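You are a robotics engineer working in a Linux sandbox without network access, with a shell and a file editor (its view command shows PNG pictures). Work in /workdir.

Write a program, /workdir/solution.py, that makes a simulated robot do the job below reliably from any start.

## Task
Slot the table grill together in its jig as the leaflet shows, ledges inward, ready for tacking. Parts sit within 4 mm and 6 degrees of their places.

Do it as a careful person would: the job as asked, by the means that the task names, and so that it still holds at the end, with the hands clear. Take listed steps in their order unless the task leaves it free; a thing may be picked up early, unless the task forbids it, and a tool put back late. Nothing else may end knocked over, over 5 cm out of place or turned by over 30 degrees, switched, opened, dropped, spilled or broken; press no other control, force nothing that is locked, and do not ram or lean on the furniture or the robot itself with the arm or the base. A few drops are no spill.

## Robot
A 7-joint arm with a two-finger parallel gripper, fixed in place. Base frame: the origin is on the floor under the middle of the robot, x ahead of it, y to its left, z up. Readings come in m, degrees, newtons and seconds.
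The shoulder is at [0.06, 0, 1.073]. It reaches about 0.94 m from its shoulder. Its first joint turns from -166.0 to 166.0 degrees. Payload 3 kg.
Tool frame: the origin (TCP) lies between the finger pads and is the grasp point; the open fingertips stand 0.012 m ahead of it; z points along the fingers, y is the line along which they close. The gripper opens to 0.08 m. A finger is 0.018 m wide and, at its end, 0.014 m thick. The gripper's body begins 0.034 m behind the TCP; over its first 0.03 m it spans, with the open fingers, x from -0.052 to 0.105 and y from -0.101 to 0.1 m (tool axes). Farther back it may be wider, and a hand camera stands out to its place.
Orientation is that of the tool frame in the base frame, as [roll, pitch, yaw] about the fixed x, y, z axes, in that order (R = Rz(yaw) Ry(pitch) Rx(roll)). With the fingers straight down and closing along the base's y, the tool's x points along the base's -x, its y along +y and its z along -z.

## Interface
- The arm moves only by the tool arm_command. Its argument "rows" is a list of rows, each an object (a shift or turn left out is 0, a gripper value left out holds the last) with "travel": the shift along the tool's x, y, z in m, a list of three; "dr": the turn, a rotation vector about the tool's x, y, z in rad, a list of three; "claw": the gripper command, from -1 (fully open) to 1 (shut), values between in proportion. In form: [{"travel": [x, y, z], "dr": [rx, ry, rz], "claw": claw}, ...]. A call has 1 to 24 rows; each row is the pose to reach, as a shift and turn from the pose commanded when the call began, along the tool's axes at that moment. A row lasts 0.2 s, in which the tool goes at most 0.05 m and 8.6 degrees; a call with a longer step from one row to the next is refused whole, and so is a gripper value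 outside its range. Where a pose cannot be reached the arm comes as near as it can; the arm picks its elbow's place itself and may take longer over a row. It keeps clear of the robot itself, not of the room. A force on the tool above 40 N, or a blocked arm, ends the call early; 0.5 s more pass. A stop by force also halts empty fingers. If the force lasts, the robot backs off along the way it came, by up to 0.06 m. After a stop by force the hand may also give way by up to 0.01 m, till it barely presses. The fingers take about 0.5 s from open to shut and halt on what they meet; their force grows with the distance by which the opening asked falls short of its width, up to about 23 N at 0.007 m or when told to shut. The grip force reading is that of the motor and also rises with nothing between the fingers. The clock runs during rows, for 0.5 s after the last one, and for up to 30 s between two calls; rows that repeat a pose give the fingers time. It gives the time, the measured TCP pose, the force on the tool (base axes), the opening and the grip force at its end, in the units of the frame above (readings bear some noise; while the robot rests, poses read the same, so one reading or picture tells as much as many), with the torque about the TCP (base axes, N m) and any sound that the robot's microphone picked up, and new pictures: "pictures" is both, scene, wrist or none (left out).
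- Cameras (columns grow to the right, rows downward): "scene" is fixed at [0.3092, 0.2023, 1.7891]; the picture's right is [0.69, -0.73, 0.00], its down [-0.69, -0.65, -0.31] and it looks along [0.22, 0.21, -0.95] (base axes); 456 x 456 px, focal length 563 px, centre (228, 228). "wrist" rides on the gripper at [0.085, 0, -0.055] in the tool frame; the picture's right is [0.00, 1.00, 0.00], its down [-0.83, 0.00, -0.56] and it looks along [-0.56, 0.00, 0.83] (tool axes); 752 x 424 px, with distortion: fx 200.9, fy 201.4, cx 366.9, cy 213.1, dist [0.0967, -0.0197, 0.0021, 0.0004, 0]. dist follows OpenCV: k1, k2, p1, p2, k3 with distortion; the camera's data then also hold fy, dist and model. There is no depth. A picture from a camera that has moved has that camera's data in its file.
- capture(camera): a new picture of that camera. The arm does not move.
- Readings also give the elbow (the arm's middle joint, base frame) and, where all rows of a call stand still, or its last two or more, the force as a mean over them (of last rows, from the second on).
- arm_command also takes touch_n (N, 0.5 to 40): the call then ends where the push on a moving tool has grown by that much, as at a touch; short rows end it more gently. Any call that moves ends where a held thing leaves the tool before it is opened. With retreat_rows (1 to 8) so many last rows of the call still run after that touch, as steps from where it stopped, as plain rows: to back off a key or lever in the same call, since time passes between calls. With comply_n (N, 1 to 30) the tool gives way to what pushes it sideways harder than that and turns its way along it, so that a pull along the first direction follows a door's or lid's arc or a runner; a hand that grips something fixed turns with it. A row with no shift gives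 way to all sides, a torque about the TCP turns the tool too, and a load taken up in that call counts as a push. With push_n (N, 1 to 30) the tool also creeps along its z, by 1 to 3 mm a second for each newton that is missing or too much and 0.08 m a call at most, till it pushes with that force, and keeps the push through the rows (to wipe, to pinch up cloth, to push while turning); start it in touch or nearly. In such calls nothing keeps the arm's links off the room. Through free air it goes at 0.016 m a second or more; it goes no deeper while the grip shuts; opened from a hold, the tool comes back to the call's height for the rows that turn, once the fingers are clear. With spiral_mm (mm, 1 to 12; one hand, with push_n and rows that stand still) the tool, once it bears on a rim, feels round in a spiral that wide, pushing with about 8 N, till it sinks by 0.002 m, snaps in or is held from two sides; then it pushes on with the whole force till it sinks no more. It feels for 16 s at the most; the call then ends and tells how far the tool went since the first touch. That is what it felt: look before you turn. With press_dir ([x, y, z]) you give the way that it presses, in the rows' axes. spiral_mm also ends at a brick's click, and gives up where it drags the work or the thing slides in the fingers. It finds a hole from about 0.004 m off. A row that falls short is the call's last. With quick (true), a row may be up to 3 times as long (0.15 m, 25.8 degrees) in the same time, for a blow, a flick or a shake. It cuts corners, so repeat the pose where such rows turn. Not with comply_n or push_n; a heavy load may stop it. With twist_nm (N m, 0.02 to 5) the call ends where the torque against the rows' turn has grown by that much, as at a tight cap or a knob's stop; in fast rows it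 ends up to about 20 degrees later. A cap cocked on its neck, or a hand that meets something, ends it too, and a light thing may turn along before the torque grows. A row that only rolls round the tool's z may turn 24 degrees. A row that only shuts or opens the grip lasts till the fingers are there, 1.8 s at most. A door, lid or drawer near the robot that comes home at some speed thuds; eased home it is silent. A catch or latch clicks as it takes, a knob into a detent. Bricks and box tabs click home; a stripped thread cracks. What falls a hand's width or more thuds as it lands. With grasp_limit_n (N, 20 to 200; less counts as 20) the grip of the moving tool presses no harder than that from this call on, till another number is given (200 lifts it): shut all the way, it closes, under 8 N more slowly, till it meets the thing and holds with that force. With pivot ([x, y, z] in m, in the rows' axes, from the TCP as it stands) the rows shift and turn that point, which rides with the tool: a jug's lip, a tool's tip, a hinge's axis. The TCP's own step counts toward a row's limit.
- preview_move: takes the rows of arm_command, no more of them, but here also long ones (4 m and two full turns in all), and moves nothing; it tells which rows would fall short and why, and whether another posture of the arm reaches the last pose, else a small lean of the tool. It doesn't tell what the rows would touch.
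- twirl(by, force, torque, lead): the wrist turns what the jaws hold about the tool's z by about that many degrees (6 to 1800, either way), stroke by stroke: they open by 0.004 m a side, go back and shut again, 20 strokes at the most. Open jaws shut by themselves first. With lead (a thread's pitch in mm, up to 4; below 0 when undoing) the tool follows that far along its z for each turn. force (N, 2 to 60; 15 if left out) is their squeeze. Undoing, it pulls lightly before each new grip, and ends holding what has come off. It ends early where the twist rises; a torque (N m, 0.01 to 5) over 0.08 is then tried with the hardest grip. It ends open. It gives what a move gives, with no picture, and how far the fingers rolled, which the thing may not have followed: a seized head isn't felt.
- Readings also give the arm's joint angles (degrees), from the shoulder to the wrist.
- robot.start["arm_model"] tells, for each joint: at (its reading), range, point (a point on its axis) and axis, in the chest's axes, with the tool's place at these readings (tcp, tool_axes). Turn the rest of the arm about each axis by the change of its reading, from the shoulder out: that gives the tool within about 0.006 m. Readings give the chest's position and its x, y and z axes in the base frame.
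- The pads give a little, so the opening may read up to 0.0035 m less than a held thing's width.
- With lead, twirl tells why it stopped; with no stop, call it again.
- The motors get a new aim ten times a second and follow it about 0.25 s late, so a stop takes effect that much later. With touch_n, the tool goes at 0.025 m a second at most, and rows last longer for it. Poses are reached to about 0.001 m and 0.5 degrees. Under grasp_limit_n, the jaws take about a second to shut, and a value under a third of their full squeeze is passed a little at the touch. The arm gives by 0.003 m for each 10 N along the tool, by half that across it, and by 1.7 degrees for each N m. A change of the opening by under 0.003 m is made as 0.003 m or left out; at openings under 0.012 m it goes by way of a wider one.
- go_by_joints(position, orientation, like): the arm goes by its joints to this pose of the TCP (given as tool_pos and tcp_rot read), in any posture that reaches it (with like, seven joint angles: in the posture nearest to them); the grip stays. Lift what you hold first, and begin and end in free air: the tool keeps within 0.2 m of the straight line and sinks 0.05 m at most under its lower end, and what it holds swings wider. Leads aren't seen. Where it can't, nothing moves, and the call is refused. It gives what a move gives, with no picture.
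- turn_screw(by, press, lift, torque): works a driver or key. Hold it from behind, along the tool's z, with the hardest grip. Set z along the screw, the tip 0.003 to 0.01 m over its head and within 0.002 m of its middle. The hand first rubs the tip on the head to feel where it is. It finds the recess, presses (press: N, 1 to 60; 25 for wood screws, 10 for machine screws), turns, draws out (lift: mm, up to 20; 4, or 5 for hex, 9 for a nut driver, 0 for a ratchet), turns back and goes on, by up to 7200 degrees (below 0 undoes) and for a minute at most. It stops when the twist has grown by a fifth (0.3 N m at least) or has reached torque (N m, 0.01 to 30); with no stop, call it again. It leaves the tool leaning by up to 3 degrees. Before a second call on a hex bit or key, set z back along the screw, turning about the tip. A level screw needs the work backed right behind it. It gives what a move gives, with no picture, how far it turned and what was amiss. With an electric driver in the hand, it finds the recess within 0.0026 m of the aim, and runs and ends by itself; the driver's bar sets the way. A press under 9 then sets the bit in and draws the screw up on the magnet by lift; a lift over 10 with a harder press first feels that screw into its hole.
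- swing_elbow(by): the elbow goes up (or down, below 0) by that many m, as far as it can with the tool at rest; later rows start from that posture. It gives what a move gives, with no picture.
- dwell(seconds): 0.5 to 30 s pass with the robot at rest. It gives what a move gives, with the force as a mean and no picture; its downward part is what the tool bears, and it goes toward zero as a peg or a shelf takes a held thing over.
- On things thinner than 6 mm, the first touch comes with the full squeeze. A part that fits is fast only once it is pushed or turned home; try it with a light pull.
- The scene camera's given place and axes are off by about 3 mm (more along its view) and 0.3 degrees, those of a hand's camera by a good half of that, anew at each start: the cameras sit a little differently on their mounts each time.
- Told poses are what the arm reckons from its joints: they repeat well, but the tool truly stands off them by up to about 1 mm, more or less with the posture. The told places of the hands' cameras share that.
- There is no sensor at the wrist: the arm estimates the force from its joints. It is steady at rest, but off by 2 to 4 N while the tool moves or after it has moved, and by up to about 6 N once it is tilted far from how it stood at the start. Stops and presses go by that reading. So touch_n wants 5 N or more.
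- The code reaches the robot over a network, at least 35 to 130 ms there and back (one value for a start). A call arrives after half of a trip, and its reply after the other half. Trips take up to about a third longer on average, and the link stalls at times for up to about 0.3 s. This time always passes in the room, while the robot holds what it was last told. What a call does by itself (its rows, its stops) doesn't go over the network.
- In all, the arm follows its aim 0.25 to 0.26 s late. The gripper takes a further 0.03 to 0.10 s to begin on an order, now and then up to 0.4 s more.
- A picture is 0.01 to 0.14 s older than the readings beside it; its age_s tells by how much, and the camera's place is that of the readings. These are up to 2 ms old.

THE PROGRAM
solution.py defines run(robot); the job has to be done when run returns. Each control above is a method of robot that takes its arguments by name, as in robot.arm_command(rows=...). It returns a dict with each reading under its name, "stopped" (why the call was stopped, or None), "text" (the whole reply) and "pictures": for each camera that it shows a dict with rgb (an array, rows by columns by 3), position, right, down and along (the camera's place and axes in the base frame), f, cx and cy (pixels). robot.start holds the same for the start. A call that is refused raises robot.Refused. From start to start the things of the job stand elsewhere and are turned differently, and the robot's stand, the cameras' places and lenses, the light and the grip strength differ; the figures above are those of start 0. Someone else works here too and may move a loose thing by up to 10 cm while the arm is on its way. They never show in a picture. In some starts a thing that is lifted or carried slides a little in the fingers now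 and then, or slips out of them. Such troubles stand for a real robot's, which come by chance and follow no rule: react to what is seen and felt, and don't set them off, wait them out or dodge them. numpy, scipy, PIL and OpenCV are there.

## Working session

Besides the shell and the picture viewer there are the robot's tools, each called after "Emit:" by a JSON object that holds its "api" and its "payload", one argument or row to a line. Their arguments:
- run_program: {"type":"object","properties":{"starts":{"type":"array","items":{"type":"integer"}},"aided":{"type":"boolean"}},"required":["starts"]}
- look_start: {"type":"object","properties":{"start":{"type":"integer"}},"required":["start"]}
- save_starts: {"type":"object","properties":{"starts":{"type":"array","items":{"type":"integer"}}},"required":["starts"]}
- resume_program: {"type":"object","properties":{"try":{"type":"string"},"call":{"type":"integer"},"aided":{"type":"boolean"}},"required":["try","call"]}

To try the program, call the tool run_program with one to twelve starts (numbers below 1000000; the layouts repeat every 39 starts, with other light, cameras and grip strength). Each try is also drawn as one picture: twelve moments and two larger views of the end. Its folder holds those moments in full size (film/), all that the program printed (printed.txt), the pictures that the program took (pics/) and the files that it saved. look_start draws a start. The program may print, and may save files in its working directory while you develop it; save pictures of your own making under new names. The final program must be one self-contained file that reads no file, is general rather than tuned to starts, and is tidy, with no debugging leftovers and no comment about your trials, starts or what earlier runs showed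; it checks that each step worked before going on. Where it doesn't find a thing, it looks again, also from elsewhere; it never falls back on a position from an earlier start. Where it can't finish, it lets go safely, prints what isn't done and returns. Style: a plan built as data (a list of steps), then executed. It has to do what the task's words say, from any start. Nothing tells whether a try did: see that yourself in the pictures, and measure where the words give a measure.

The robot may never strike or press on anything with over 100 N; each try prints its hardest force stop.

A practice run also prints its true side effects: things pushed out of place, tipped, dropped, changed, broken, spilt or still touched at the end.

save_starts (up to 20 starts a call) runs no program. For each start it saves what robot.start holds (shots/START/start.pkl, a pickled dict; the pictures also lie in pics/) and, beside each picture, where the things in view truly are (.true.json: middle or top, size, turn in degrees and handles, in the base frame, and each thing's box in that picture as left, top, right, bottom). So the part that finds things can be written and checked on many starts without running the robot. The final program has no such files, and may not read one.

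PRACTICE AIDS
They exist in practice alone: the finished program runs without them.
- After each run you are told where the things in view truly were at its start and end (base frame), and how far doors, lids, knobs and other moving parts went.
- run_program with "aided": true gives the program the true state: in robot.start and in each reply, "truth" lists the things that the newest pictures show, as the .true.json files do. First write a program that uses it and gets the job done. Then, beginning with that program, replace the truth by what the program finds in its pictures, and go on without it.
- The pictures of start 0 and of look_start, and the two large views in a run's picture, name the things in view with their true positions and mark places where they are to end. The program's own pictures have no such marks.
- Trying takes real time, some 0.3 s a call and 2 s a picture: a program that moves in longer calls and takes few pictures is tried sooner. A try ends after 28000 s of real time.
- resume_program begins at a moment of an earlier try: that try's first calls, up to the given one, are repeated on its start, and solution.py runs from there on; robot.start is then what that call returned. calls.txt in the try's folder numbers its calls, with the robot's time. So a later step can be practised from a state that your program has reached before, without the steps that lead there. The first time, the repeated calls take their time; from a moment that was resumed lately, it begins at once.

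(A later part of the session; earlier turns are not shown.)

Emit:
{"api": "run_program", "payload": {
  "starts": [486,488,489,490,491,493,494,495,496,497]
}}

```text
start 486: the program ran to its end; ended at 594 s after 273 calls; force stops 0; side effects: none; picture: runs/048_start486/film.png
truly, at the start (base frame, m): end plate middle [0.322, 0.604, 0.798], turned 45.0 degrees; side plate middle [0.26, 0.666, 0.778], turned 45.0 degrees; grill handle middle [0.315, 0.41, 0.752], turned 23.0 degrees; end plate middle [0.353, 0.573, 0.798], turned 45.0 degrees; side plate middle [0.291, 0.636, 0.778], turned 45.0 degrees; grill handle middle [0.406, 0.291, 0.752], turned -168.0 degrees; charcoal plate middle [0.677, 0.341, 0.754], turned -65.0 degrees; grill rod middle [0.506, 0.272, 0.76], turned 45.0 degrees; grill rod middle [0.488, 0.461, 0.753], turned 175.0 degrees; grill rod middle [0.562, 0.216, 0.76], turned 45.0 degrees; grill rod middle [0.59, 0.187, 0.76], turned 45.0 degrees; grill rod middle [0.725, 0.21, 0.745], turned -146.0 degrees; top tool cabinet drawer middle [-0.312, 0.453, 0.872], slid to 0.0 (shut 0.0, open 0.375)
truly, at the end (base frame, m): end plate middle [0.432, 0.522, 0.8], turned -135.0 degrees; side plate middle [0.442, 0.428, 0.82], turned 135.0 degrees; grill handle middle [0.411, 0.544, 0.84], turned 135.0 degrees; end plate middle [0.537, 0.418, 0.8], turned 45.0 degrees; side plate middle [0.527, 0.513, 0.82], turned 135.0 degrees; grill handle middle [0.559, 0.396, 0.84], turned -45.0 degrees; charcoal plate middle [0.485, 0.469, 0.807], turned 135.0 degrees; grill rod middle [0.524, 0.43, 0.849], turned 45.0 degrees; grill rod middle [0.505, 0.451, 0.849], turned 45.0 degrees; grill rod middle [0.485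, 0.47, 0.849], turned 45.0 degrees; grill rod middle [0.465, 0.489, 0.849], turned 45.0 degrees; grill rod middle [0.445, 0.509, 0.849], turned 45.0 degrees; leaflet middle [0.772, 0.571, 0.873], turned -46.0 degrees; long mitred tube middle [0.812, 0.258, 0.75], turned 47.0 degrees; short mitred tube middle [0.693, 0.129, 0.75], turned 47.0 degrees
truly, parts that move: top tool cabinet drawer slides from 0 (shut) to 375 (open) mm: 0 at the start, 0 to 0 on the way, 0 at the end
The grill is slotted together.

start 488: the program ran to its end; ended at 748 s after 339 calls; force stops 0; side effects: none; picture: runs/048_start488/film.png
truly, at the start (base frame, m): end plate middle [0.605, 0.049, 0.798], turned 0.0 degrees; side plate middle [0.605, 0.137, 0.778], turned 0.0 degrees; grill handle middle [0.472, 0.024, 0.752], turned 18.0 degrees; end plate middle [0.605, 0.006, 0.798], turned 0.0 degrees; side plate middle [0.605, 0.094, 0.778], turned 0.0 degrees; grill handle middle [0.445, -0.214, 0.752], turned -73.0 degrees; charcoal plate middle [0.727, -0.395, 0.754], turned 177.0 degrees; grill rod middle [0.617, -0.343, 0.749], turned -88.0 degrees; grill rod middle [0.749, -0.236, 0.75], turned -58.0 degrees; grill rod middle [0.41, -0.452, 0.745], turned -80.0 degrees; grill rod middle [0.597, -0.498, 0.745], turned -1.0 degrees; grill rod middle [0.599, -0.174, 0.753], turned 152.0 degrees
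truly, at the end (base frame, m): end plate middle [0.625, -0.086, 0.801], turned 180.0 degrees; side plate middle [0.565, -0.16, 0.82], turned 90.0 degrees; grill handle middle [0.625, -0.265, 0.84], turned -90.0 degrees; end plate middle [0.625, -0.234, 0.801], turned 0.0 degrees; side plate middle [0.685, -0.16, 0.82], turned 90.0 degrees; grill handle middle [0.625, -0.055, 0.84], turned 90.0 degrees; charcoal plate middle [0.624, -0.16, 0.807], turned 90.0 degrees; grill rod middle [0.624, -0.216, 0.849], turned 180.0 degrees; grill rod middle [0.625, -0.188, 0.849], turned -180.0 degrees; grill rod middle [0.625, -0.132, 0.849], turned 180.0 degrees; grill rod middle [0.625, -0.103, 0.849], turned 0.0 degrees; grill rod middle [0.625, -0.16, 0.849], turned 0.0 degrees; leaflet middle [0.938, -0.071, 0.873], turned -87.0 degrees; long mitred tube middle [0.66, -0.552, 0.75], turned 0.0 degrees; short mitred tube middle [0.485, -0.552, 0.75], turned 0.0 degrees
fit rod 4: the fingers met something on their way down
The grill is slotted together.

start 489: the program ran to its end; ended at 668 s after 314 calls; force stops 0; side effects: none; picture: runs/048_start489/film.png
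truly, at the start (base frame, m): end plate middle [0.555, 0.099, 0.798], turned 0.0 degrees; side plate middle [0.555, 0.187, 0.778], turned 0.0 degrees; grill handle middle [0.387, 0.105, 0.752], turned -42.0 degrees; end plate middle [0.555, 0.056, 0.798], turned 0.0 degrees; side plate middle [0.555, 0.144, 0.778], turned 0.0 degrees; grill handle middle [0.416, -0.178, 0.752], turned 85.0 degrees; charcoal plate middle [0.622, -0.338, 0.754], turned 175.0 degrees; grill rod middle [0.693, -0.123, 0.751], turned 170.0 degrees; grill rod middle [0.349, -0.225, 0.745], turned 91.0 degrees; grill rod middle [0.577, -0.101, 0.753], turned 82.0 degrees; grill rod middle [0.45, -0.385, 0.76], turned 0.0 degrees; grill rod middle [0.692, -0.446, 0.745], turned -15.0 degrees; short mitred tube middle [0.56, -0.486, 0.75], turned 1.0 degrees; short mitred tube middle [0.435, -0.554, 0.75], turned 0.0 degrees
truly, at the end (base frame, m): end plate middle [0.575, -0.036, 0.801], turned -180.0 degrees; side plate middle [0.514, -0.11, 0.82], turned 90.0 degrees; grill handle middle [0.575, -0.005, 0.84], turned 90.0 degrees; end plate middle [0.575, -0.184, 0.8], turned 0.0 degrees; side plate middle [0.634, -0.11, 0.82], turned 90.0 degrees; grill handle middle [0.574, -0.215, 0.84], turned -90.0 degrees; charcoal plate middle [0.574, -0.11, 0.807], turned -90.0 degrees; grill rod middle [0.574, -0.139, 0.849], turned 0.0 degrees; grill rod middle [0.574, -0.054, 0.849], turned 180.0 degrees; grill rod middle [0.575, -0.167, 0.849], turned 0.0 degrees; grill rod middle [0.574, -0.11, 0.849], turned 0.0 degrees; grill rod middle [0.574, -0.083, 0.849], turned -180.0 degrees; leaflet middle [0.907, -0.132, 0.873], turned -90.0 degrees; short mitred tube middle [0.56, -0.486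, 0.75], turned 1.0 degrees; long mitred tube middle [0.735, -0.483, 0.75], turned 1.0 degrees
The grill is slotted together.

start 490: the program ran to its end; ended at 706 s after 323 calls; force stops 0; side effects: none; picture: runs/048_start490/film.png
truly, at the start (base frame, m): end plate middle [0.322, 0.675, 0.798], turned 45.0 degrees; side plate middle [0.26, 0.737, 0.778], turned 45.0 degrees; grill handle middle [0.315, 0.47, 0.752], turned 131.0 degrees; end plate middle [0.353, 0.644, 0.798], turned 45.0 degrees; side plate middle [0.291, 0.706, 0.778], turned 45.0 degrees; grill handle middle [0.227, 0.566, 0.752], turned 141.0 degrees; charcoal plate middle [0.728, 0.411, 0.754], turned -32.0 degrees; grill rod middle [0.532, 0.527, 0.753], turned -76.0 degrees; grill rod middle [0.586, 0.635, 0.749], turned -81.0 degrees; grill rod middle [0.42, 0.393, 0.745], turned 143.0 degrees; grill rod middle [0.59, 0.258, 0.76], turned 45.0 degrees; grill rod middle [0.664, 0.245, 0.745], turned 52.0 degrees; short mitred tube middle [0.663, 0.165, 0.75], turned 45.0 degrees; short mitred tube middle [0.699, 0.128, 0.75], turned 45.0 degrees; locating peg middle [0.721, 0.064, 0.772], turned -45.0 degrees; locating peg middle [0.755, 0.098, 0.772], turned -45.0 degrees
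truly, at the end (base frame, m): end plate middle [0.432, 0.593, 0.8], turned -135.0 degrees; side plate middle [0.442, 0.498, 0.82], turned 135.0 degrees; grill handle middle [0.411, 0.615, 0.84], turned 135.0 degrees; end plate middle [0.537, 0.488, 0.8], turned 45.0 degrees; side plate middle [0.527, 0.583, 0.82], turned 135.0 degrees; grill handle middle [0.559, 0.467, 0.84], turned -45.0 degrees; charcoal plate middle [0.485, 0.54, 0.807], turned 135.0 degrees; grill rod middle [0.485, 0.54, 0.849], turned -135.0 degrees; grill rod middle [0.505, 0.521, 0.849], turned 45.0 degrees; grill rod middle [0.524, 0.501, 0.849], turned 45.0 degrees; grill rod middle [0.465, 0.56, 0.849], turned 45.0 degrees; grill rod middle [0.444, 0.58, 0.849], turned 45.0 degrees; leaflet middle [0.724, 0.731, 0.873], turned -45.0 degrees; long mitred tube middle [0.786, 0.288, 0.75], turned 45.0 degrees; short mitred tube middle [0.663, 0.165, 0.75], turned 45.0 degrees
The grill is slotted together.

start 491: the program ran to its end; ended at 721 s after 291 calls; force stops 0; side effects: none; picture: runs/048_start491/film.png
truly, at the start (base frame, m): end plate middle [0.555, 0.099, 0.798], turned 0.0 degrees; side plate middle [0.555, 0.187, 0.778], turned 0.0 degrees; grill handle middle [0.402, 0.052, 0.752], turned -20.0 degrees; end plate middle [0.555, 0.056, 0.798], turned 0.0 degrees; side plate middle [0.555, 0.144, 0.778], turned 0.0 degrees; grill handle middle [0.379, -0.108, 0.752], turned -174.0 degrees; charcoal plate middle [0.672, -0.385, 0.754], turned 85.0 degrees; grill rod middle [0.45, -0.265, 0.76], turned 0.0 degrees; grill rod middle [0.469, -0.083, 0.745], turned 94.0 degrees; grill rod middle [0.45, -0.345, 0.76], turned 0.0 degrees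; grill rod middle [0.422, -0.454, 0.745], turned -160.0 degrees; grill rod middle [0.587, -0.209, 0.753], turned -60.0 degrees; leaflet middle [0.787, -0.076, 0.873], turned -89.0 degrees
truly, at the end (base frame, m): end plate middle [0.575, -0.036, 0.8], turned -180.0 degrees; side plate middle [0.515, -0.11, 0.82], turned 90.0 degrees; grill handle middle [0.576, -0.005, 0.84], turned 90.0 degrees; end plate middle [0.575, -0.184, 0.8], turned 0.0 degrees; side plate middle [0.635, -0.11, 0.82], turned 90.0 degrees; grill handle middle [0.575, -0.215, 0.84], turned -90.0 degrees; charcoal plate middle [0.576, -0.109, 0.807], turned 90.0 degrees; grill rod middle [0.575, -0.11, 0.849], turned 0.0 degrees; grill rod middle [0.575, -0.054, 0.849], turned 0.0 degrees; grill rod middle [0.575, -0.166, 0.849], turned 0.0 degrees; grill rod middle [0.575, -0.083, 0.849], turned 180.0 degrees; grill rod middle [0.575, -0.138, 0.849], turned -180.0 degrees; leaflet middle [0.787, -0.076, 0.873], turned -89.0 degrees; long mitred tube middle [0.61, -0.502, 0.75], turned 0.0 degrees; short mitred tube middle [0.435, -0.502, 0.75], turned 0.0 degrees
The grill is slotted together.

start 493: the program ran to its end; ended at 1006 s after 426 calls; force stops 1, the hardest at 40 N; side effects: none; picture: runs/048_start493/film.png
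truly, at the start (base frame, m): end plate middle [0.181, 0.675, 0.798], turned 45.0 degrees; side plate middle [0.119, 0.737, 0.778], turned 45.0 degrees; grill handle middle [0.136, 0.492, 0.752], turned 1.0 degrees; end plate middle [0.211, 0.644, 0.798], turned 45.0 degrees; side plate middle [0.149, 0.706, 0.778], turned 45.0 degrees; grill handle middle [0.374, 0.35, 0.752], turned -48.0 degrees; charcoal plate middle [0.589, 0.469, 0.754], turned -43.0 degrees; grill rod middle [0.41, 0.555, 0.753], turned -104.0 degrees; grill rod middle [0.327, 0.279, 0.745], turned 136.0 degrees; grill rod middle [0.627, 0.344, 0.745], turned -144.0 degrees; grill rod middle [0.264, 0.443, 0.751], turned 48.0 degrees; grill rod middle [0.466, 0.175, 0.745], turned -136.0 degrees; short mitred tube middle [0.489, 0.156, 0.75], turned 24.0 degrees; short mitred tube middle [0.558, 0.128, 0.75], turned 45.0 degrees; locating peg middle [0.58, 0.064, 0.772], turned -45.0 degrees; locating peg middle [0.614, 0.098, 0.772], turned -45.0 degrees
truly, at the end (base frame, m): end plate middle [0.395, 0.489, 0.8], turned 45.0 degrees; side plate middle [0.301, 0.499, 0.82], turned 135.0 degrees; grill handle middle [0.417, 0.467, 0.84], turned -45.0 degrees; end plate middle [0.291, 0.594, 0.8], turned -135.0 degrees; side plate middle [0.386, 0.584, 0.82], turned 135.0 degrees; grill handle middle [0.269, 0.616, 0.84], turned 135.0 degrees; charcoal plate middle [0.343, 0.541, 0.807], turned 135.0 degrees; grill rod middle [0.383, 0.502, 0.849], turned 45.0 degrees; grill rod middle [0.323, 0.56, 0.849], turned 45.0 degrees; grill rod middle [0.344, 0.542, 0.849], turned 45.0 degrees; grill rod middle [0.363, 0.521, 0.849], turned 45.0 degrees; grill rod middle [0.304, 0.581,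 0.849], turned 45.0 degrees; leaflet middle [0.553, 0.776, 0.873], turned -45.0 degrees; long mitred tube middle [0.645, 0.288, 0.75], turned 45.0 degrees; short mitred tube middle [0.489, 0.156, 0.75], turned 24.0 degrees
fit the right end plate: the part slipped out of the fingers
fit the far side plate: the part slipped out of the fingers
The grill is slotted together.

start 494: the program ran to its end; ended at 725 s after 328 calls; force stops 0; side effects: none; picture: runs/048_start494/film.png
truly, at the start (base frame, m): end plate middle [0.322, 0.604, 0.798], turned 45.0 degrees; side plate middle [0.26, 0.666, 0.778], turned 45.0 degrees; grill handle middle [0.245, 0.475, 0.752], turned -55.0 degrees; end plate middle [0.353, 0.573, 0.798], turned 45.0 degrees; side plate middle [0.291, 0.636, 0.778], turned 45.0 degrees; grill handle middle [0.367, 0.342, 0.752], turned -92.0 degrees; charcoal plate middle [0.738, 0.333, 0.754], turned 121.0 degrees; grill rod middle [0.473, 0.151, 0.745], turned 135.0 degrees; grill rod middle [0.499, 0.467, 0.753], turned 104.0 degrees; grill rod middle [0.562, 0.216, 0.76], turned 45.0 degrees; grill rod middle [0.59, 0.187, 0.76], turned 45.0 degrees; grill rod middle [0.653, 0.155, 0.745], turned 37.0 degrees; top tool cabinet drawer middle [-0.312, 0.453, 0.872], slid to 0.0 (shut 0.0, open 0.375); second tool cabinet drawer middle [-0.312, 0.453, 0.779], slid to 0.0 (shut 0.0, open 0.375)
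truly, at the end (base frame, m): end plate middle [0.432, 0.522, 0.801], turned -135.0 degrees; side plate middle [0.442, 0.428, 0.82], turned 135.0 degrees; grill handle middle [0.558, 0.396, 0.84], turned -45.0 degrees; end plate middle [0.536, 0.418, 0.8], turned 45.0 degrees; side plate middle [0.526, 0.512, 0.82], turned 135.0 degrees; grill handle middle [0.41, 0.544, 0.842], turned 135.0 degrees; charcoal plate middle [0.484, 0.47, 0.807], turned -45.0 degrees; grill rod middle [0.465, 0.49, 0.849], turned 45.0 degrees; grill rod middle [0.525, 0.431, 0.849], turned 45.0 degrees; grill rod middle [0.504, 0.45, 0.849], turned 45.0 degrees; grill rod middle [0.485, 0.47, 0.849], turned 45.0 degrees; grill rod middle [0.445, 0.51, 0.849], turned 45.0 degrees; leaflet middle [0.621, 0.707, 0.873], turned -52.0 degrees; long mitred tube middle [0.786, 0.218, 0.75], turned 45.0 degrees; short mitred tube middle [0.663, 0.094, 0.75], turned 45.0 degrees
truly, parts that move: top tool cabinet drawer slides from 0 (shut) to 375 (open) mm: 0 at the start, 0 to 0 on the way, 0 at the end; second tool cabinet drawer slides from 0 (shut) to 375 (open) mm: 0 at the start, 0 to 0 on the way, 0 at the end
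fit the far side plate: the part slipped out of the fingers
The grill is slotted together.

start 495: the program ran to its end; ended at 663 s after 305 calls; force stops 0; side effects: none; picture: runs/048_start495/film.png
truly, at the start (base frame, m): end plate middle [0.605, 0.099, 0.798], turned 0.0 degrees; side plate middle [0.605, 0.187, 0.778], turned 0.0 degrees; grill handle middle [0.424, -0.078, 0.752], turned 73.0 degrees; end plate middle [0.605, 0.056, 0.798], turned 0.0 degrees; side plate middle [0.605, 0.144, 0.778], turned 0.0 degrees; grill handle middle [0.459, -0.207, 0.752], turned 61.0 degrees; charcoal plate middle [0.695, -0.346, 0.754], turned -152.0 degrees; grill rod middle [0.693, -0.143, 0.753], turned 42.0 degrees; grill rod middle [0.5, -0.305, 0.76], turned 0.0 degrees; grill rod middle [0.5, -0.345, 0.76], turned 0.0 degrees; grill rod middle [0.644, -0.246, 0.745], turned 174.0 degrees; grill rod middle [0.582, -0.461, 0.745], turned -6.0 degrees
truly, at the end (base frame, m): end plate middle [0.625, -0.036, 0.8], turned -180.0 degrees; side plate middle [0.564, -0.11, 0.82], turned 90.0 degrees; grill handle middle [0.625, -0.005, 0.84], turned 90.0 degrees; end plate middle [0.625, -0.184, 0.8], turned 0.0 degrees; side plate middle [0.684, -0.11, 0.82], turned 90.0 degrees; grill handle middle [0.624, -0.215, 0.84], turned -90.0 degrees; charcoal plate middle [0.623, -0.11, 0.807], turned 90.0 degrees; grill rod middle [0.624, -0.167, 0.849], turned 0.0 degrees; grill rod middle [0.625, -0.139, 0.849], turned 0.0 degrees; grill rod middle [0.624, -0.111, 0.849], turned 0.0 degrees; grill rod middle [0.625, -0.083, 0.849], turned 0.0 degrees; grill rod middle [0.625, -0.054, 0.849], turned 0.0 degrees; leaflet middle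 [0.944, -0.113, 0.873], turned -86.0 degrees; long mitred tube middle [0.66, -0.502, 0.75], turned 0.0 degrees; short mitred tube middle [0.485, -0.502, 0.75], turned 0.0 degrees
The grill is slotted together.

start 496: the program ran to its end; ended at 856 s after 343 calls; force stops 0; side effects: none; picture: runs/048_start496/film.png
truly, at the start (base frame, m): end plate middle [0.655, 0.099, 0.798], turned 0.0 degrees; side plate middle [0.655, 0.187, 0.778], turned 0.0 degrees; grill handle middle [0.496, -0.01, 0.752], turned 77.0 degrees; end plate middle [0.655, 0.056, 0.798], turned 0.0 degrees; side plate middle [0.655, 0.144, 0.778], turned 0.0 degrees; grill handle middle [0.524, -0.112, 0.752], turned -167.0 degrees; charcoal plate middle [0.761, -0.308, 0.754], turned -160.0 degrees; grill rod middle [0.561, -0.242, 0.745], turned -74.0 degrees; grill rod middle [0.787, -0.043, 0.745], turned 97.0 degrees; grill rod middle [0.533, -0.472, 0.745], turned 165.0 degrees; grill rod middle [0.508, -0.343, 0.759], turned -177.0 degrees; grill rod middle [0.55, -0.425, 0.76], turned 0.0 degrees
truly, at the end (base frame, m): end plate middle [0.675, -0.036, 0.8], turned -180.0 degrees; side plate middle [0.614, -0.11, 0.82], turned 90.0 degrees; grill handle middle [0.674, -0.215, 0.84], turned -90.0 degrees; end plate middle [0.675, -0.184, 0.8], turned 0.0 degrees; side plate middle [0.735, -0.11, 0.82], turned 90.0 degrees; grill handle middle [0.674, -0.005, 0.84], turned 90.0 degrees; charcoal plate middle [0.674, -0.11, 0.807], turned 90.0 degrees; grill rod middle [0.676, -0.082, 0.849], turned 180.0 degrees; grill rod middle [0.675, -0.139, 0.849], turned 0.0 degrees; grill rod middle [0.675, -0.054, 0.849], turned -180.0 degrees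; grill rod middle [0.675, -0.111, 0.849], turned 180.0 degrees; grill rod middle [0.675, -0.167, 0.849], turned 0.0 degrees; leaflet middle [0.918, 0.013, 0.873], turned -86.0 degrees; long mitred tube middle [0.686, -0.505, 0.75], turned 0.0 degrees; short mitred tube middle [0.511, -0.504, 0.75], turned 0.0 degrees
fit the left handle: the fingers missed the handle
The grill is slotted together.

start 497: the program ran to its end; ended at 1026 s after 375 calls; force stops 0; side effects: none; picture: runs/048_start497/film.png
truly, at the start (base frame, m): end plate middle [0.705, 0.099, 0.798], turned 0.0 degrees; side plate middle [0.705, 0.187, 0.778], turned 0.0 degrees; grill handle middle [0.568, -0.075, 0.752], turned 169.0 degrees; end plate middle [0.705, 0.056, 0.798], turned 0.0 degrees; side plate middle [0.705, 0.144, 0.778], turned 0.0 degrees; grill handle middle [0.545, -0.199, 0.752], turned -14.0 degrees; charcoal plate middle [0.796, -0.362, 0.754], turned 50.0 degrees; grill rod middle [0.848, -0.169, 0.745], turned 106.0 degrees; grill rod middle [0.744, -0.103, 0.753], turned -71.0 degrees; grill rod middle [0.6, -0.345, 0.76], turned 0.0 degrees; grill rod middle [0.6, -0.385, 0.76], turned 0.0 degrees; grill rod middle [0.6, -0.425, 0.76], turned 0.0 degrees
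truly, at the end (base frame, m): end plate middle [0.725, -0.036, 0.801], turned -180.0 degrees; side plate middle [0.665, -0.11, 0.82], turned 90.0 degrees; grill handle middle [0.725, -0.215, 0.84], turned -90.0 degrees; end plate middle [0.725, -0.184, 0.801], turned 0.0 degrees; side plate middle [0.785, -0.11, 0.82], turned 90.0 degrees; grill handle middle [0.725, -0.005, 0.84], turned 90.0 degrees; charcoal plate middle [0.724, -0.11, 0.807], turned -90.0 degrees; grill rod middle [0.725, -0.054, 0.849], turned 0.0 degrees; grill rod middle [0.725, -0.167, 0.849], turned -180.0 degrees; grill rod middle [0.725, -0.138, 0.849], turned 0.0 degrees; grill rod middle [0.725, -0.111, 0.849], turned 0.0 degrees; grill rod middle [0.726, -0.083, 0.849], turned 0.0 degrees; leaflet middle [1.015, -0.217, 0.873], turned -86.0 degrees; long mitred tube middle [0.76, -0.502, 0.75], turned 0.0 degrees; short mitred tube middle [0.585, -0.502, 0.75], turned 0.0 degrees
clear the jig: the part slipped out of the fingers
The grill is slotted together.
```

View /workdir/runs/048_start494/film.png

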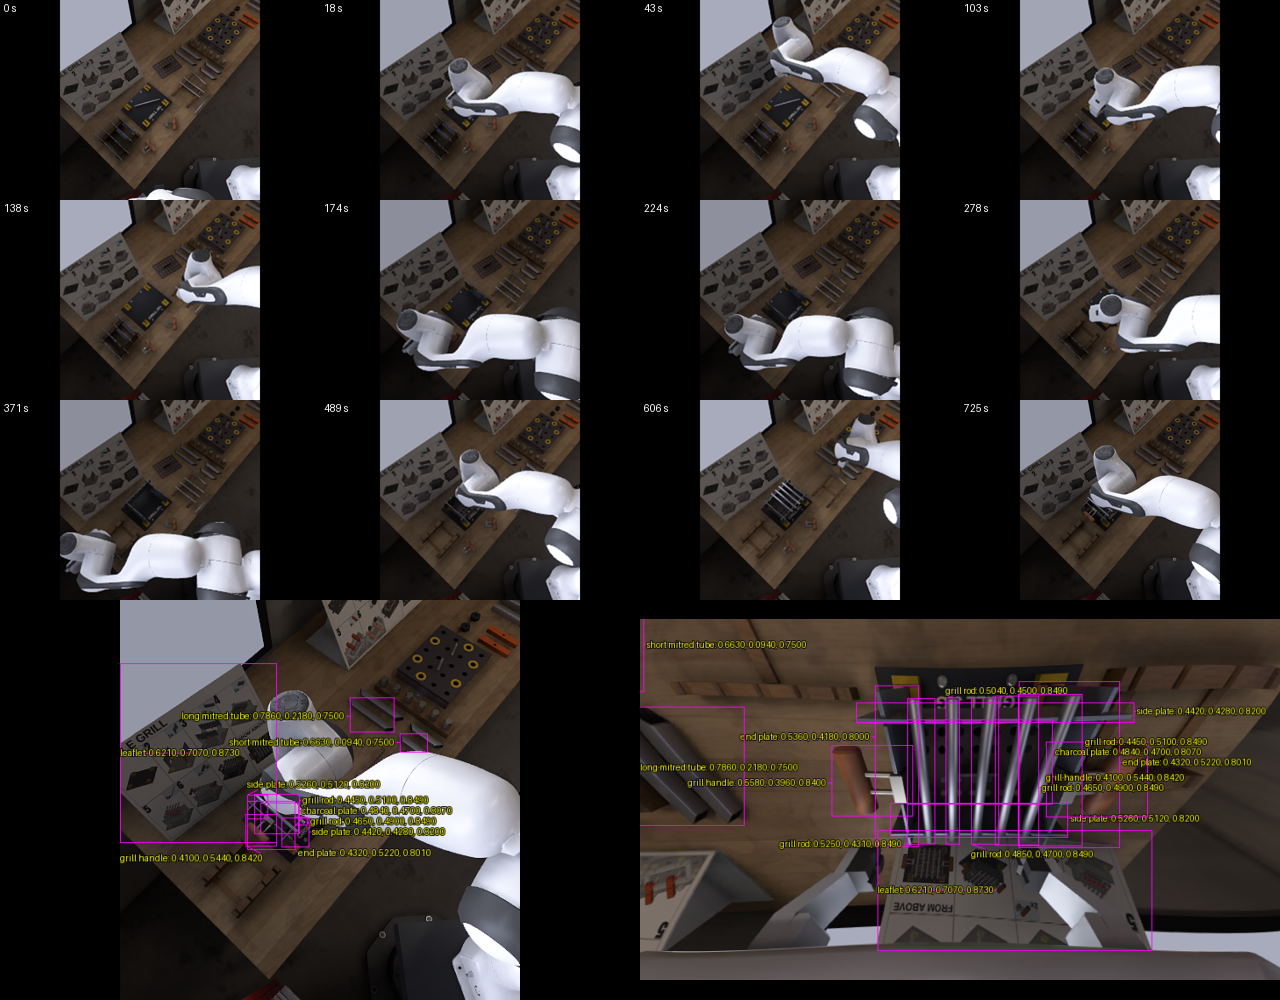

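```bash
cd /workdir; ls runs/048_start494 runs/048_start494/film; cat runs/048_start494/printed.txt; cp solution.py /workdir/src_v4/final_solution.py.bak
```

```text
runs/048_start494:
calls.txt
film
film.png
pics
printed.txt
solution.py

runs/048_start494/film:
00_0s.png
01_18s.png
02_43s.png
03_103s.png
04_138s.png
05_174s.png
06_224s.png
07_278s.png
08_371s.png
09_489s.png
10_606s.png
11_725s.png
fit the far side plate: the part slipped out of the fingers
The grill is slotted together.
```

Emit:
{"api": "run_program", "payload": {
  "starts": [498,499,500,501,502,503,504,505,506,507]
}}

```text
start 498: the program ran to its end; ended at 606 s after 291 calls; force stops 0; side effects: none; picture: runs/049_start498/film.png
truly, at the start (base frame, m): end plate middle [0.358, 0.568, 0.798], turned 45.0 degrees; side plate middle [0.296, 0.631, 0.778], turned 45.0 degrees; grill handle middle [0.33, 0.372, 0.752], turned -37.0 degrees; end plate middle [0.388, 0.538, 0.798], turned 45.0 degrees; side plate middle [0.326, 0.6, 0.778], turned 45.0 degrees; grill handle middle [0.437, 0.278, 0.752], turned -106.0 degrees; charcoal plate middle [0.767, 0.305, 0.754], turned 165.0 degrees; grill rod middle [0.524, 0.247, 0.745], turned 43.0 degrees; grill rod middle [0.552, 0.435, 0.753], turned -77.0 degrees; grill rod middle [0.598, 0.18, 0.76], turned 45.0 degrees; grill rod middle [0.626, 0.152, 0.76], turned 45.0 degrees; grill rod middle [0.674, 0.142, 0.756], turned 48.0 degrees; top tool cabinet drawer middle [-0.277, 0.418, 0.872], slid to 0.0 (shut 0.0, open 0.375)
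truly, at the end (base frame, m): end plate middle [0.467, 0.487, 0.8], turned -135.0 degrees; side plate middle [0.477, 0.392, 0.82], turned 135.0 degrees; grill handle middle [0.446, 0.509, 0.84], turned 135.0 degrees; end plate middle [0.572, 0.383, 0.8], turned 45.0 degrees; side plate middle [0.562, 0.477, 0.82], turned 135.0 degrees; grill handle middle [0.594, 0.361, 0.84], turned -45.0 degrees; charcoal plate middle [0.521, 0.434, 0.807], turned -45.0 degrees; grill rod middle [0.48, 0.474, 0.849], turned 45.0 degrees; grill rod middle [0.56, 0.395, 0.849], turned -135.0 degrees; grill rod middle [0.54, 0.415, 0.849], turned 45.0 degrees; grill rod middle [0.52, 0.434, 0.849], turned 45.0 degrees; grill rod middle [0.5, 0.454, 0.849], turned 45.0 degrees; leaflet middle [0.814, 0.615, 0.873], turned -46.0 degrees; long mitred tube middle [0.822, 0.182, 0.75], turned 45.0 degrees; short mitred tube middle [0.698, 0.059, 0.75], turned 45.0 degrees
truly, parts that move: top tool cabinet drawer slides from 0 (shut) to 375 (open) mm: 0 at the start, 0 to 0 on the way, 0 at the end
The grill is slotted together.

start 499: the program ran to its end; ended at 609 s after 272 calls; force stops 0; side effects: none; picture: runs/049_start499/film.png
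truly, at the start (base frame, m): end plate middle [0.555, 0.049, 0.798], turned 0.0 degrees; side plate middle [0.555, 0.137, 0.778], turned 0.0 degrees; grill handle middle [0.444, -0.067, 0.752], turned 130.0 degrees; end plate middle [0.555, 0.006, 0.798], turned 0.0 degrees; side plate middle [0.555, 0.094, 0.778], turned 0.0 degrees; grill handle middle [0.415, -0.213, 0.752], turned 161.0 degrees; charcoal plate middle [0.657, -0.419, 0.754], turned 153.0 degrees; grill rod middle [0.654, -0.27, 0.753], turned -4.0 degrees; grill rod middle [0.334, -0.368, 0.745], turned -87.0 degrees; grill rod middle [0.45, -0.395, 0.76], turned 0.0 degrees; grill rod middle [0.45, -0.435, 0.76], turned 0.0 degrees; grill rod middle [0.466, -0.505, 0.745], turned 12.0 degrees
truly, at the end (base frame, m): end plate middle [0.575, -0.086, 0.801], turned 180.0 degrees; side plate middle [0.515, -0.16, 0.82], turned 90.0 degrees; grill handle middle [0.575, -0.055, 0.842], turned 90.0 degrees; end plate middle [0.575, -0.234, 0.801], turned 0.0 degrees; side plate middle [0.635, -0.16, 0.82], turned 90.0 degrees; grill handle middle [0.576, -0.265, 0.84], turned -90.0 degrees; charcoal plate middle [0.575, -0.16, 0.807], turned -90.0 degrees; grill rod middle [0.576, -0.217, 0.849], turned -180.0 degrees; grill rod middle [0.576, -0.133, 0.849], turned 0.0 degrees; grill rod middle [0.575, -0.189, 0.849], turned 0.0 degrees; grill rod middle [0.575, -0.161, 0.849], turned 0.0 degrees; grill rod middle [0.576, -0.104, 0.849], turned 0.0 degrees; leaflet middle [0.9, -0.14, 0.873], turned -89.0 degrees; long mitred tube middle [0.61, -0.552, 0.75], turned 0.0 degrees; short mitred tube middle [0.435, -0.552, 0.75], turned 0.0 degrees
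The grill is slotted together.

start 500: the program ran to its end; ended at 1341 s after 645 calls; force stops 0; side effects: none; picture: runs/049_start500/film.png
truly, at the start (base frame, m): end plate middle [0.181, 0.533, 0.798], turned 45.0 degrees; side plate middle [0.119, 0.595, 0.778], turned 45.0 degrees; grill handle middle [0.119, 0.41, 0.752], turned -130.0 degrees; end plate middle [0.211, 0.503, 0.798], turned 45.0 degrees; side plate middle [0.149, 0.565, 0.778], turned 45.0 degrees; grill handle middle [0.256, 0.237, 0.752], turned 164.0 degrees; charcoal plate middle [0.582, 0.294, 0.754], turned 136.0 degrees; grill rod middle [0.327, 0.459, 0.753], turned 48.0 degrees; grill rod middle [0.511, 0.222, 0.745], turned 154.0 degrees; grill rod middle [0.421, 0.145, 0.76], turned 45.0 degrees; grill rod middle [0.392, 0.354, 0.753], turned 9.0 degrees; grill rod middle [0.477, 0.088, 0.76], turned 45.0 degrees; short mitred tube middle [0.521, 0.023, 0.75], turned 45.0 degrees; short mitred tube middle [0.558, -0.013, 0.75], turned 45.0 degrees; long mitred tube middle [0.645, 0.147, 0.75], turned 45.0 degrees; locating peg middle [0.614, -0.044, 0.772], turned -45.0 degrees
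truly, at the end (base frame, m): end plate middle [0.291, 0.452, 0.8], turned -135.0 degrees; side plate middle [0.301, 0.358, 0.82], turned 135.0 degrees; grill handle middle [0.119, 0.41, 0.752], turned -130.0 degrees; end plate middle [0.396, 0.347, 0.8], turned 45.0 degrees; side plate middle [0.386, 0.442, 0.82], turned 135.0 degrees; grill handle middle [0.227, 0.283, 0.752], turned -135.0 degrees; charcoal plate middle [0.343, 0.399, 0.807], turned -45.0 degrees; grill rod middle [0.382, 0.36, 0.849], turned -135.0 degrees; grill rod middle [0.51, 0.222, 0.745], turned 155.0 degrees; grill rod middle [0.421, 0.145, 0.76], turned 45.0 degrees; grill rod middle [0.402, 0.181, 0.76], turned 45.0 degrees; grill rod middle [0.363, 0.38, 0.849], turned 45.0 degrees; short mitred tube middle [0.521, 0.023, 0.75], turned 45.0 degrees; short mitred tube middle [0.558, -0.013, 0.75], turned 45.0 degrees; long mitred tube middle [0.645, 0.147, 0.75], turned 45.0 degrees; locating peg middle [0.614, -0.044, 0.772], turned -45.0 degrees
fit the far side plate: the side plate would not go down
fit rod 1: the part slipped out of the fingers
fit rod 3: the part slipped out of the fingers
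Not done: fit rod 3, fit rod 4, fit rod 5, fit the right handle, fit the left handle, check the grill

start 501: the program ran to its end; ended at 620 s after 283 calls; force stops 0; side effects: none; picture: runs/049_start501/film.png
truly, at the start (base frame, m): end plate middle [0.605, 0.099, 0.798], turned 0.0 degrees; side plate middle [0.605, 0.187, 0.778], turned 0.0 degrees; grill handle middle [0.416, -0.008, 0.752], turned -46.0 degrees; end plate middle [0.605, 0.056, 0.798], turned 0.0 degrees; side plate middle [0.605, 0.144, 0.778], turned 0.0 degrees; grill handle middle [0.449, -0.135, 0.752], turned 162.0 degrees; charcoal plate middle [0.701, -0.336, 0.754], turned -73.0 degrees; grill rod middle [0.617, -0.091, 0.753], turned 1.0 degrees; grill rod middle [0.62, -0.141, 0.753], turned -15.0 degrees; grill rod middle [0.5, -0.345, 0.76], turned 0.0 degrees; grill rod middle [0.5, -0.385, 0.76], turned 0.0 degrees; grill rod middle [0.501, -0.456, 0.745], turned 3.0 degrees
truly, at the end (base frame, m): end plate middle [0.625, -0.036, 0.801], turned -180.0 degrees; side plate middle [0.565, -0.11, 0.82], turned 90.0 degrees; grill handle middle [0.626, -0.005, 0.84], turned 90.0 degrees; end plate middle [0.625, -0.184, 0.801], turned 0.0 degrees; side plate middle [0.685, -0.11, 0.82], turned 90.0 degrees; grill handle middle [0.625, -0.215, 0.84], turned -90.0 degrees; charcoal plate middle [0.625, -0.108, 0.807], turned -90.0 degrees; grill rod middle [0.625, -0.138, 0.849], turned 0.0 degrees; grill rod middle [0.624, -0.166, 0.849], turned -180.0 degrees; grill rod middle [0.624, -0.11, 0.849], turned 0.0 degrees; grill rod middle [0.625, -0.083, 0.849], turned 0.0 degrees; grill rod middle [0.625, -0.054, 0.849], turned 0.0 degrees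; leaflet middle [0.939, -0.068, 0.873], turned -94.0 degrees; long mitred tube middle [0.66, -0.502, 0.75], turned 0.0 degrees; short mitred tube middle [0.485, -0.502, 0.75], turned 0.0 degrees
The grill is slotted together.

start 502: the program ran to its end; ended at 632 s after 295 calls; force stops 0; side effects: none; picture: runs/049_start502/film.png
truly, at the start (base frame, m): end plate middle [0.605, 0.099, 0.798], turned 0.0 degrees; side plate middle [0.605, 0.187, 0.778], turned 0.0 degrees; grill handle middle [0.444, 0.018, 0.752], turned 138.0 degrees; end plate middle [0.605, 0.056, 0.798], turned 0.0 degrees; side plate middle [0.605, 0.144, 0.778], turned 0.0 degrees; grill handle middle [0.452, -0.18, 0.752], turned -167.0 degrees; charcoal plate middle [0.72, -0.342, 0.754], turned 110.0 degrees; grill rod middle [0.607, -0.136, 0.753], turned -61.0 degrees; grill rod middle [0.5, -0.305, 0.76], turned 0.0 degrees; grill rod middle [0.5, -0.345, 0.76], turned 0.0 degrees; grill rod middle [0.523, -0.46, 0.745], turned 173.0 degrees; grill rod middle [0.5, -0.425, 0.76], turned 0.0 degrees; short mitred tube middle [0.485, -0.502, 0.75], turned 0.0 degrees; locating peg middle [0.455, -0.615, 0.772], turned -90.0 degrees; short mitred tube middle [0.485, -0.554, 0.75], turned 0.0 degrees; locating peg middle [0.503, -0.615, 0.772], turned -90.0 degrees
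truly, at the end (base frame, m): end plate middle [0.625, -0.036, 0.8], turned -180.0 degrees; side plate middle [0.565, -0.11, 0.82], turned 90.0 degrees; grill handle middle [0.625, -0.005, 0.84], turned 90.0 degrees; end plate middle [0.625, -0.184, 0.8], turned 0.0 degrees; side plate middle [0.685, -0.11, 0.82], turned 90.0 degrees; grill handle middle [0.625, -0.215, 0.84], turned -90.0 degrees; charcoal plate middle [0.625, -0.11, 0.807], turned 90.0 degrees; grill rod middle [0.625, -0.167, 0.849], turned -180.0 degrees; grill rod middle [0.625, -0.139, 0.849], turned 0.0 degrees; grill rod middle [0.625, -0.11, 0.849], turned 0.0 degrees; grill rod middle [0.624, -0.054, 0.849], turned -180.0 degrees; grill rod middle [0.625, -0.082, 0.849], turned 0.0 degrees; leaflet middle [0.957, -0.093, 0.873], turned -90.0 degrees; long mitred tube middle [0.66, -0.502, 0.75], turned 0.0 degrees; short mitred tube middle [0.485, -0.502, 0.75], turned 0.0 degrees
clear the jig: the fingers missed the rod
The grill is slotted together.

start 503: the program ran to its end; ended at 801 s after 315 calls; force stops 0; side effects: none; picture: runs/049_start503/film.png
truly, at the start (base frame, m): end plate middle [0.287, 0.568, 0.798], turned 45.0 degrees; side plate middle [0.225, 0.631, 0.778], turned 45.0 degrees; grill handle middle [0.214, 0.44, 0.752], turned 16.0 degrees; end plate middle [0.318, 0.538, 0.798], turned 45.0 degrees; side plate middle [0.255, 0.6, 0.778], turned 45.0 degrees; grill handle middle [0.295, 0.33, 0.752], turned -74.0 degrees; charcoal plate middle [0.627, 0.297, 0.754], turned -35.0 degrees; grill rod middle [0.36, 0.546, 0.745], turned -144.0 degrees; grill rod middle [0.443, 0.117, 0.745], turned 137.0 degrees; grill rod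 middle [0.416, 0.232, 0.745], turned -140.0 degrees; grill rod middle [0.491, 0.436, 0.753], turned -56.0 degrees; grill rod middle [0.723, 0.209, 0.745], turned 40.0 degrees; short mitred tube middle [0.627, 0.059, 0.75], turned 45.0 degrees; short mitred tube middle [0.664, 0.022, 0.75], turned 45.0 degrees; long mitred tube middle [0.751, 0.182, 0.75], turned 45.0 degrees; locating peg middle [0.686, -0.042, 0.772], turned -45.0 degrees
truly, at the end (base frame, m): end plate middle [0.397, 0.487, 0.8], turned -135.0 degrees; side plate middle [0.407, 0.392, 0.82], turned 135.0 degrees; grill handle middle [0.523, 0.36, 0.84], turned -45.0 degrees; end plate middle [0.501, 0.382, 0.8], turned 45.0 degrees; side plate middle [0.491, 0.477, 0.82], turned 135.0 degrees; grill handle middle [0.375, 0.509, 0.84], turned 135.0 degrees; charcoal plate middle [0.449, 0.435, 0.807], turned -45.0 degrees; grill rod middle [0.41, 0.475, 0.849], turned -135.0 degrees; grill rod middle [0.469, 0.415, 0.849], turned 45.0 degrees; grill rod middle [0.449, 0.434, 0.849], turned 45.0 degrees; grill rod middle [0.489, 0.395, 0.849], turned -135.0 degrees; grill rod middle [0.43, 0.454, 0.849], turned -135.0 degrees; leaflet middle [0.676, 0.654, 0.873], turned -40.0 degrees; long mitred tube middle [0.751, 0.182, 0.75], turned 45.0 degrees; short mitred tube middle [0.627, 0.059, 0.75], turned 45.0 degrees
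The grill is slotted together.

start 504: the program ran to its end; ended at 686 s after 285 calls; force stops 0; side effects: none; picture: runs/049_start504/film.png
truly, at the start (base frame, m): end plate middle [0.216, 0.498, 0.798], turned 45.0 degrees; side plate middle [0.154, 0.56, 0.778], turned 45.0 degrees; grill handle middle [0.122, 0.362, 0.752], turned -133.0 degrees; end plate middle [0.247, 0.467, 0.798], turned 45.0 degrees; side plate middle [0.185, 0.53, 0.778], turned 45.0 degrees; grill handle middle [0.293, 0.203, 0.752], turned -124.0 degrees; charcoal plate middle [0.562, 0.232, 0.754], turned -45.0 degrees; grill rod middle [0.438, 0.331, 0.753], turned 85.0 degrees; grill rod middle [0.386, 0.185, 0.745], turned -33.0 degrees; grill rod middle [0.623, 0.129, 0.745], turned 44.0 degrees; grill rod middle [0.426, 0.026, 0.745], turned 144.0 degrees; grill rod middle [0.249, 0.163, 0.745], turned -49.0 degrees
truly, at the end (base frame, m): end plate middle [0.326, 0.417, 0.8], turned -135.0 degrees; side plate middle [0.336, 0.322, 0.82], turned 135.0 degrees; grill handle middle [0.305, 0.439, 0.84], turned 135.0 degrees; end plate middle [0.431, 0.312, 0.8], turned 45.0 degrees; side plate middle [0.421, 0.407, 0.82], turned -45.0 degrees; grill handle middle [0.453, 0.29, 0.84], turned -45.0 degrees; charcoal plate middle [0.378, 0.364, 0.807], turned -45.0 degrees; grill rod middle [0.399, 0.344, 0.849], turned 45.0 degrees; grill rod middle [0.379, 0.364, 0.849], turned 45.0 degrees; grill rod middle [0.418, 0.324, 0.849], turned 45.0 degrees; grill rod middle [0.359, 0.383, 0.849], turned 45.0 degrees; grill rod middle [0.339, 0.404, 0.849], turned 45.0 degrees; leaflet middle [0.618, 0.472, 0.873], turned -35.0 degrees; long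 mitred tube middle [0.68, 0.112, 0.75], turned 45.0 degrees; short mitred tube middle [0.556, -0.012, 0.75], turned 45.0 degrees
The grill is slotted together.

start 505: the program ran to its end; ended at 667 s after 292 calls; force stops 0; side effects: none; picture: runs/049_start505/film.png
truly, at the start (base frame, m): end plate middle [0.605, 0.049, 0.798], turned 0.0 degrees; side plate middle [0.605, 0.137, 0.778], turned 0.0 degrees; grill handle middle [0.447, -0.014, 0.752], turned 123.0 degrees; end plate middle [0.605, 0.006, 0.798], turned 0.0 degrees; side plate middle [0.605, 0.094, 0.778], turned 0.0 degrees; grill handle middle [0.438, -0.237, 0.752], turned -2.0 degrees; charcoal plate middle [0.725, -0.418, 0.754], turned -112.0 degrees; grill rod middle [0.503, -0.173, 0.745], turned 101.0 degrees; grill rod middle [0.5, -0.355, 0.76], turned 0.0 degrees; grill rod middle [0.5, -0.395, 0.76], turned 0.0 degrees; grill rod middle [0.632, -0.146, 0.753], turned -153.0 degrees; grill rod middle [0.531, -0.554, 0.745], turned 106.0 degrees; short mitred tube middle [0.457, -0.557, 0.75], turned 7.0 degrees
truly, at the end (base frame, m): end plate middle [0.625, -0.086, 0.801], turned 180.0 degrees; side plate middle [0.565, -0.16, 0.82], turned 90.0 degrees; grill handle middle [0.625, -0.055, 0.84], turned 90.0 degrees; end plate middle [0.625, -0.234, 0.801], turned 0.0 degrees; side plate middle [0.685, -0.16, 0.82], turned 90.0 degrees; grill handle middle [0.624, -0.265, 0.84], turned -90.0 degrees; charcoal plate middle [0.624, -0.16, 0.807], turned -90.0 degrees; grill rod middle [0.625, -0.133, 0.849], turned 0.0 degrees; grill rod middle [0.624, -0.188, 0.849], turned 0.0 degrees; grill rod middle [0.624, -0.16, 0.849], turned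 0.0 degrees; grill rod middle [0.624, -0.217, 0.849], turned -180.0 degrees; grill rod middle [0.625, -0.104, 0.849], turned 0.0 degrees; leaflet middle [0.953, -0.124, 0.873], turned -93.0 degrees; long mitred tube middle [0.66, -0.552, 0.75], turned 0.0 degrees; short mitred tube middle [0.457, -0.557, 0.75], turned 7.0 degrees
The grill is slotted together.

start 506: the program ran to its end; ended at 757 s after 333 calls; force stops 0; side effects: none; picture: runs/049_start506/film.png
truly, at the start (base frame, m): end plate middle [0.393, 0.604, 0.798], turned 45.0 degrees; side plate middle [0.331, 0.666, 0.778], turned 45.0 degrees; grill handle middle [0.283, 0.48, 0.752], turned 177.0 degrees; end plate middle [0.424, 0.573, 0.798], turned 45.0 degrees; side plate middle [0.361, 0.636, 0.778], turned 45.0 degrees; grill handle middle [0.402, 0.384, 0.752], turned -115.0 degrees; charcoal plate middle [0.748, 0.377, 0.754], turned 54.0 degrees; grill rod middle [0.509, 0.276, 0.745], turned 37.0 degrees; grill rod middle [0.554, 0.493, 0.753], turned -35.0 degrees; grill rod middle [0.633, 0.216, 0.76], turned 45.0 degrees; grill rod middle [0.651, 0.526, 0.745], turned -47.0 degrees; grill rod middle [0.722, 0.192, 0.759], turned -128.0 degrees
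truly, at the end (base frame, m): end plate middle [0.503, 0.523, 0.801], turned -135.0 degrees; side plate middle [0.513, 0.428, 0.82], turned 135.0 degrees; grill handle middle [0.481, 0.545, 0.84], turned 135.0 degrees; end plate middle [0.608, 0.418, 0.801], turned 45.0 degrees; side plate middle [0.598, 0.513, 0.82], turned 135.0 degrees; grill handle middle [0.629, 0.396, 0.84], turned -45.0 degrees; charcoal plate middle [0.556, 0.469, 0.807], turned -45.0 degrees; grill rod middle [0.535, 0.489, 0.849], turned 45.0 degrees; grill rod middle [0.595, 0.43, 0.849], turned -135.0 degrees; grill rod middle [0.575, 0.45, 0.849], turned 45.0 degrees; grill rod middle [0.556, 0.47, 0.849], turned -135.0 degrees; grill rod middle [0.516, 0.509, 0.849], turned -135.0 degrees; leaflet middle [0.688, 0.749, 0.873], turned -39.0 degrees; long mitred tube middle [0.857, 0.218, 0.75], turned 45.0 degrees; short mitred tube middle [0.733, 0.094, 0.75], turned 45.0 degrees
The grill is slotted together.

start 507: the program ran to its end; ended at 635 s after 287 calls; force stops 0; side effects: none; picture: runs/049_start507/film.png
truly, at the start (base frame, m): end plate middle [0.358, 0.568, 0.798], turned 45.0 degrees; side plate middle [0.296, 0.631, 0.778], turned 45.0 degrees; grill handle middle [0.287, 0.408, 0.752], turned 55.0 degrees; end plate middle [0.388, 0.538, 0.798], turned 45.0 degrees; side plate middle [0.326, 0.6, 0.778], turned 45.0 degrees; grill handle middle [0.364, 0.333, 0.752], turned -104.0 degrees; charcoal plate middle [0.758, 0.31, 0.754], turned 8.0 degrees; grill rod middle [0.541, 0.237, 0.76], turned 45.0 degrees; grill rod middle [0.569, 0.209, 0.76], turned 45.0 degrees; grill rod middle [0.528, 0.421, 0.753], turned 153.0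 degrees; grill rod middle [0.609, 0.509, 0.751], turned 177.0 degrees; grill rod middle [0.661, 0.105, 0.745], turned -135.0 degrees
truly, at the end (base frame, m): end plate middle [0.467, 0.487, 0.8], turned -135.0 degrees; side plate middle [0.477, 0.392, 0.82], turned 135.0 degrees; grill handle middle [0.594, 0.361, 0.84], turned -45.0 degrees; end plate middle [0.572, 0.382, 0.8], turned 45.0 degrees; side plate middle [0.562, 0.477, 0.82], turned 135.0 degrees; grill handle middle [0.446, 0.509, 0.84], turned 135.0 degrees; charcoal plate middle [0.519, 0.435, 0.807], turned -45.0 degrees; grill rod middle [0.559, 0.395, 0.849], turned 45.0 degrees; grill rod middle [0.54, 0.414, 0.849], turned 45.0 degrees; grill rod middle [0.52, 0.434, 0.849], turned 45.0 degrees; grill rod middle [0.5, 0.454, 0.849], turned 45.0 degrees; grill rod middle [0.48, 0.474, 0.849], turned -135.0 degrees; leaflet middle [0.654, 0.739, 0.873], turned -41.0 degrees; long mitred tube middle [0.822, 0.182, 0.75], turned 45.0 degrees; short mitred tube middle [0.698, 0.059, 0.75], turned 45.0 degrees
The grill is slotted together.
```

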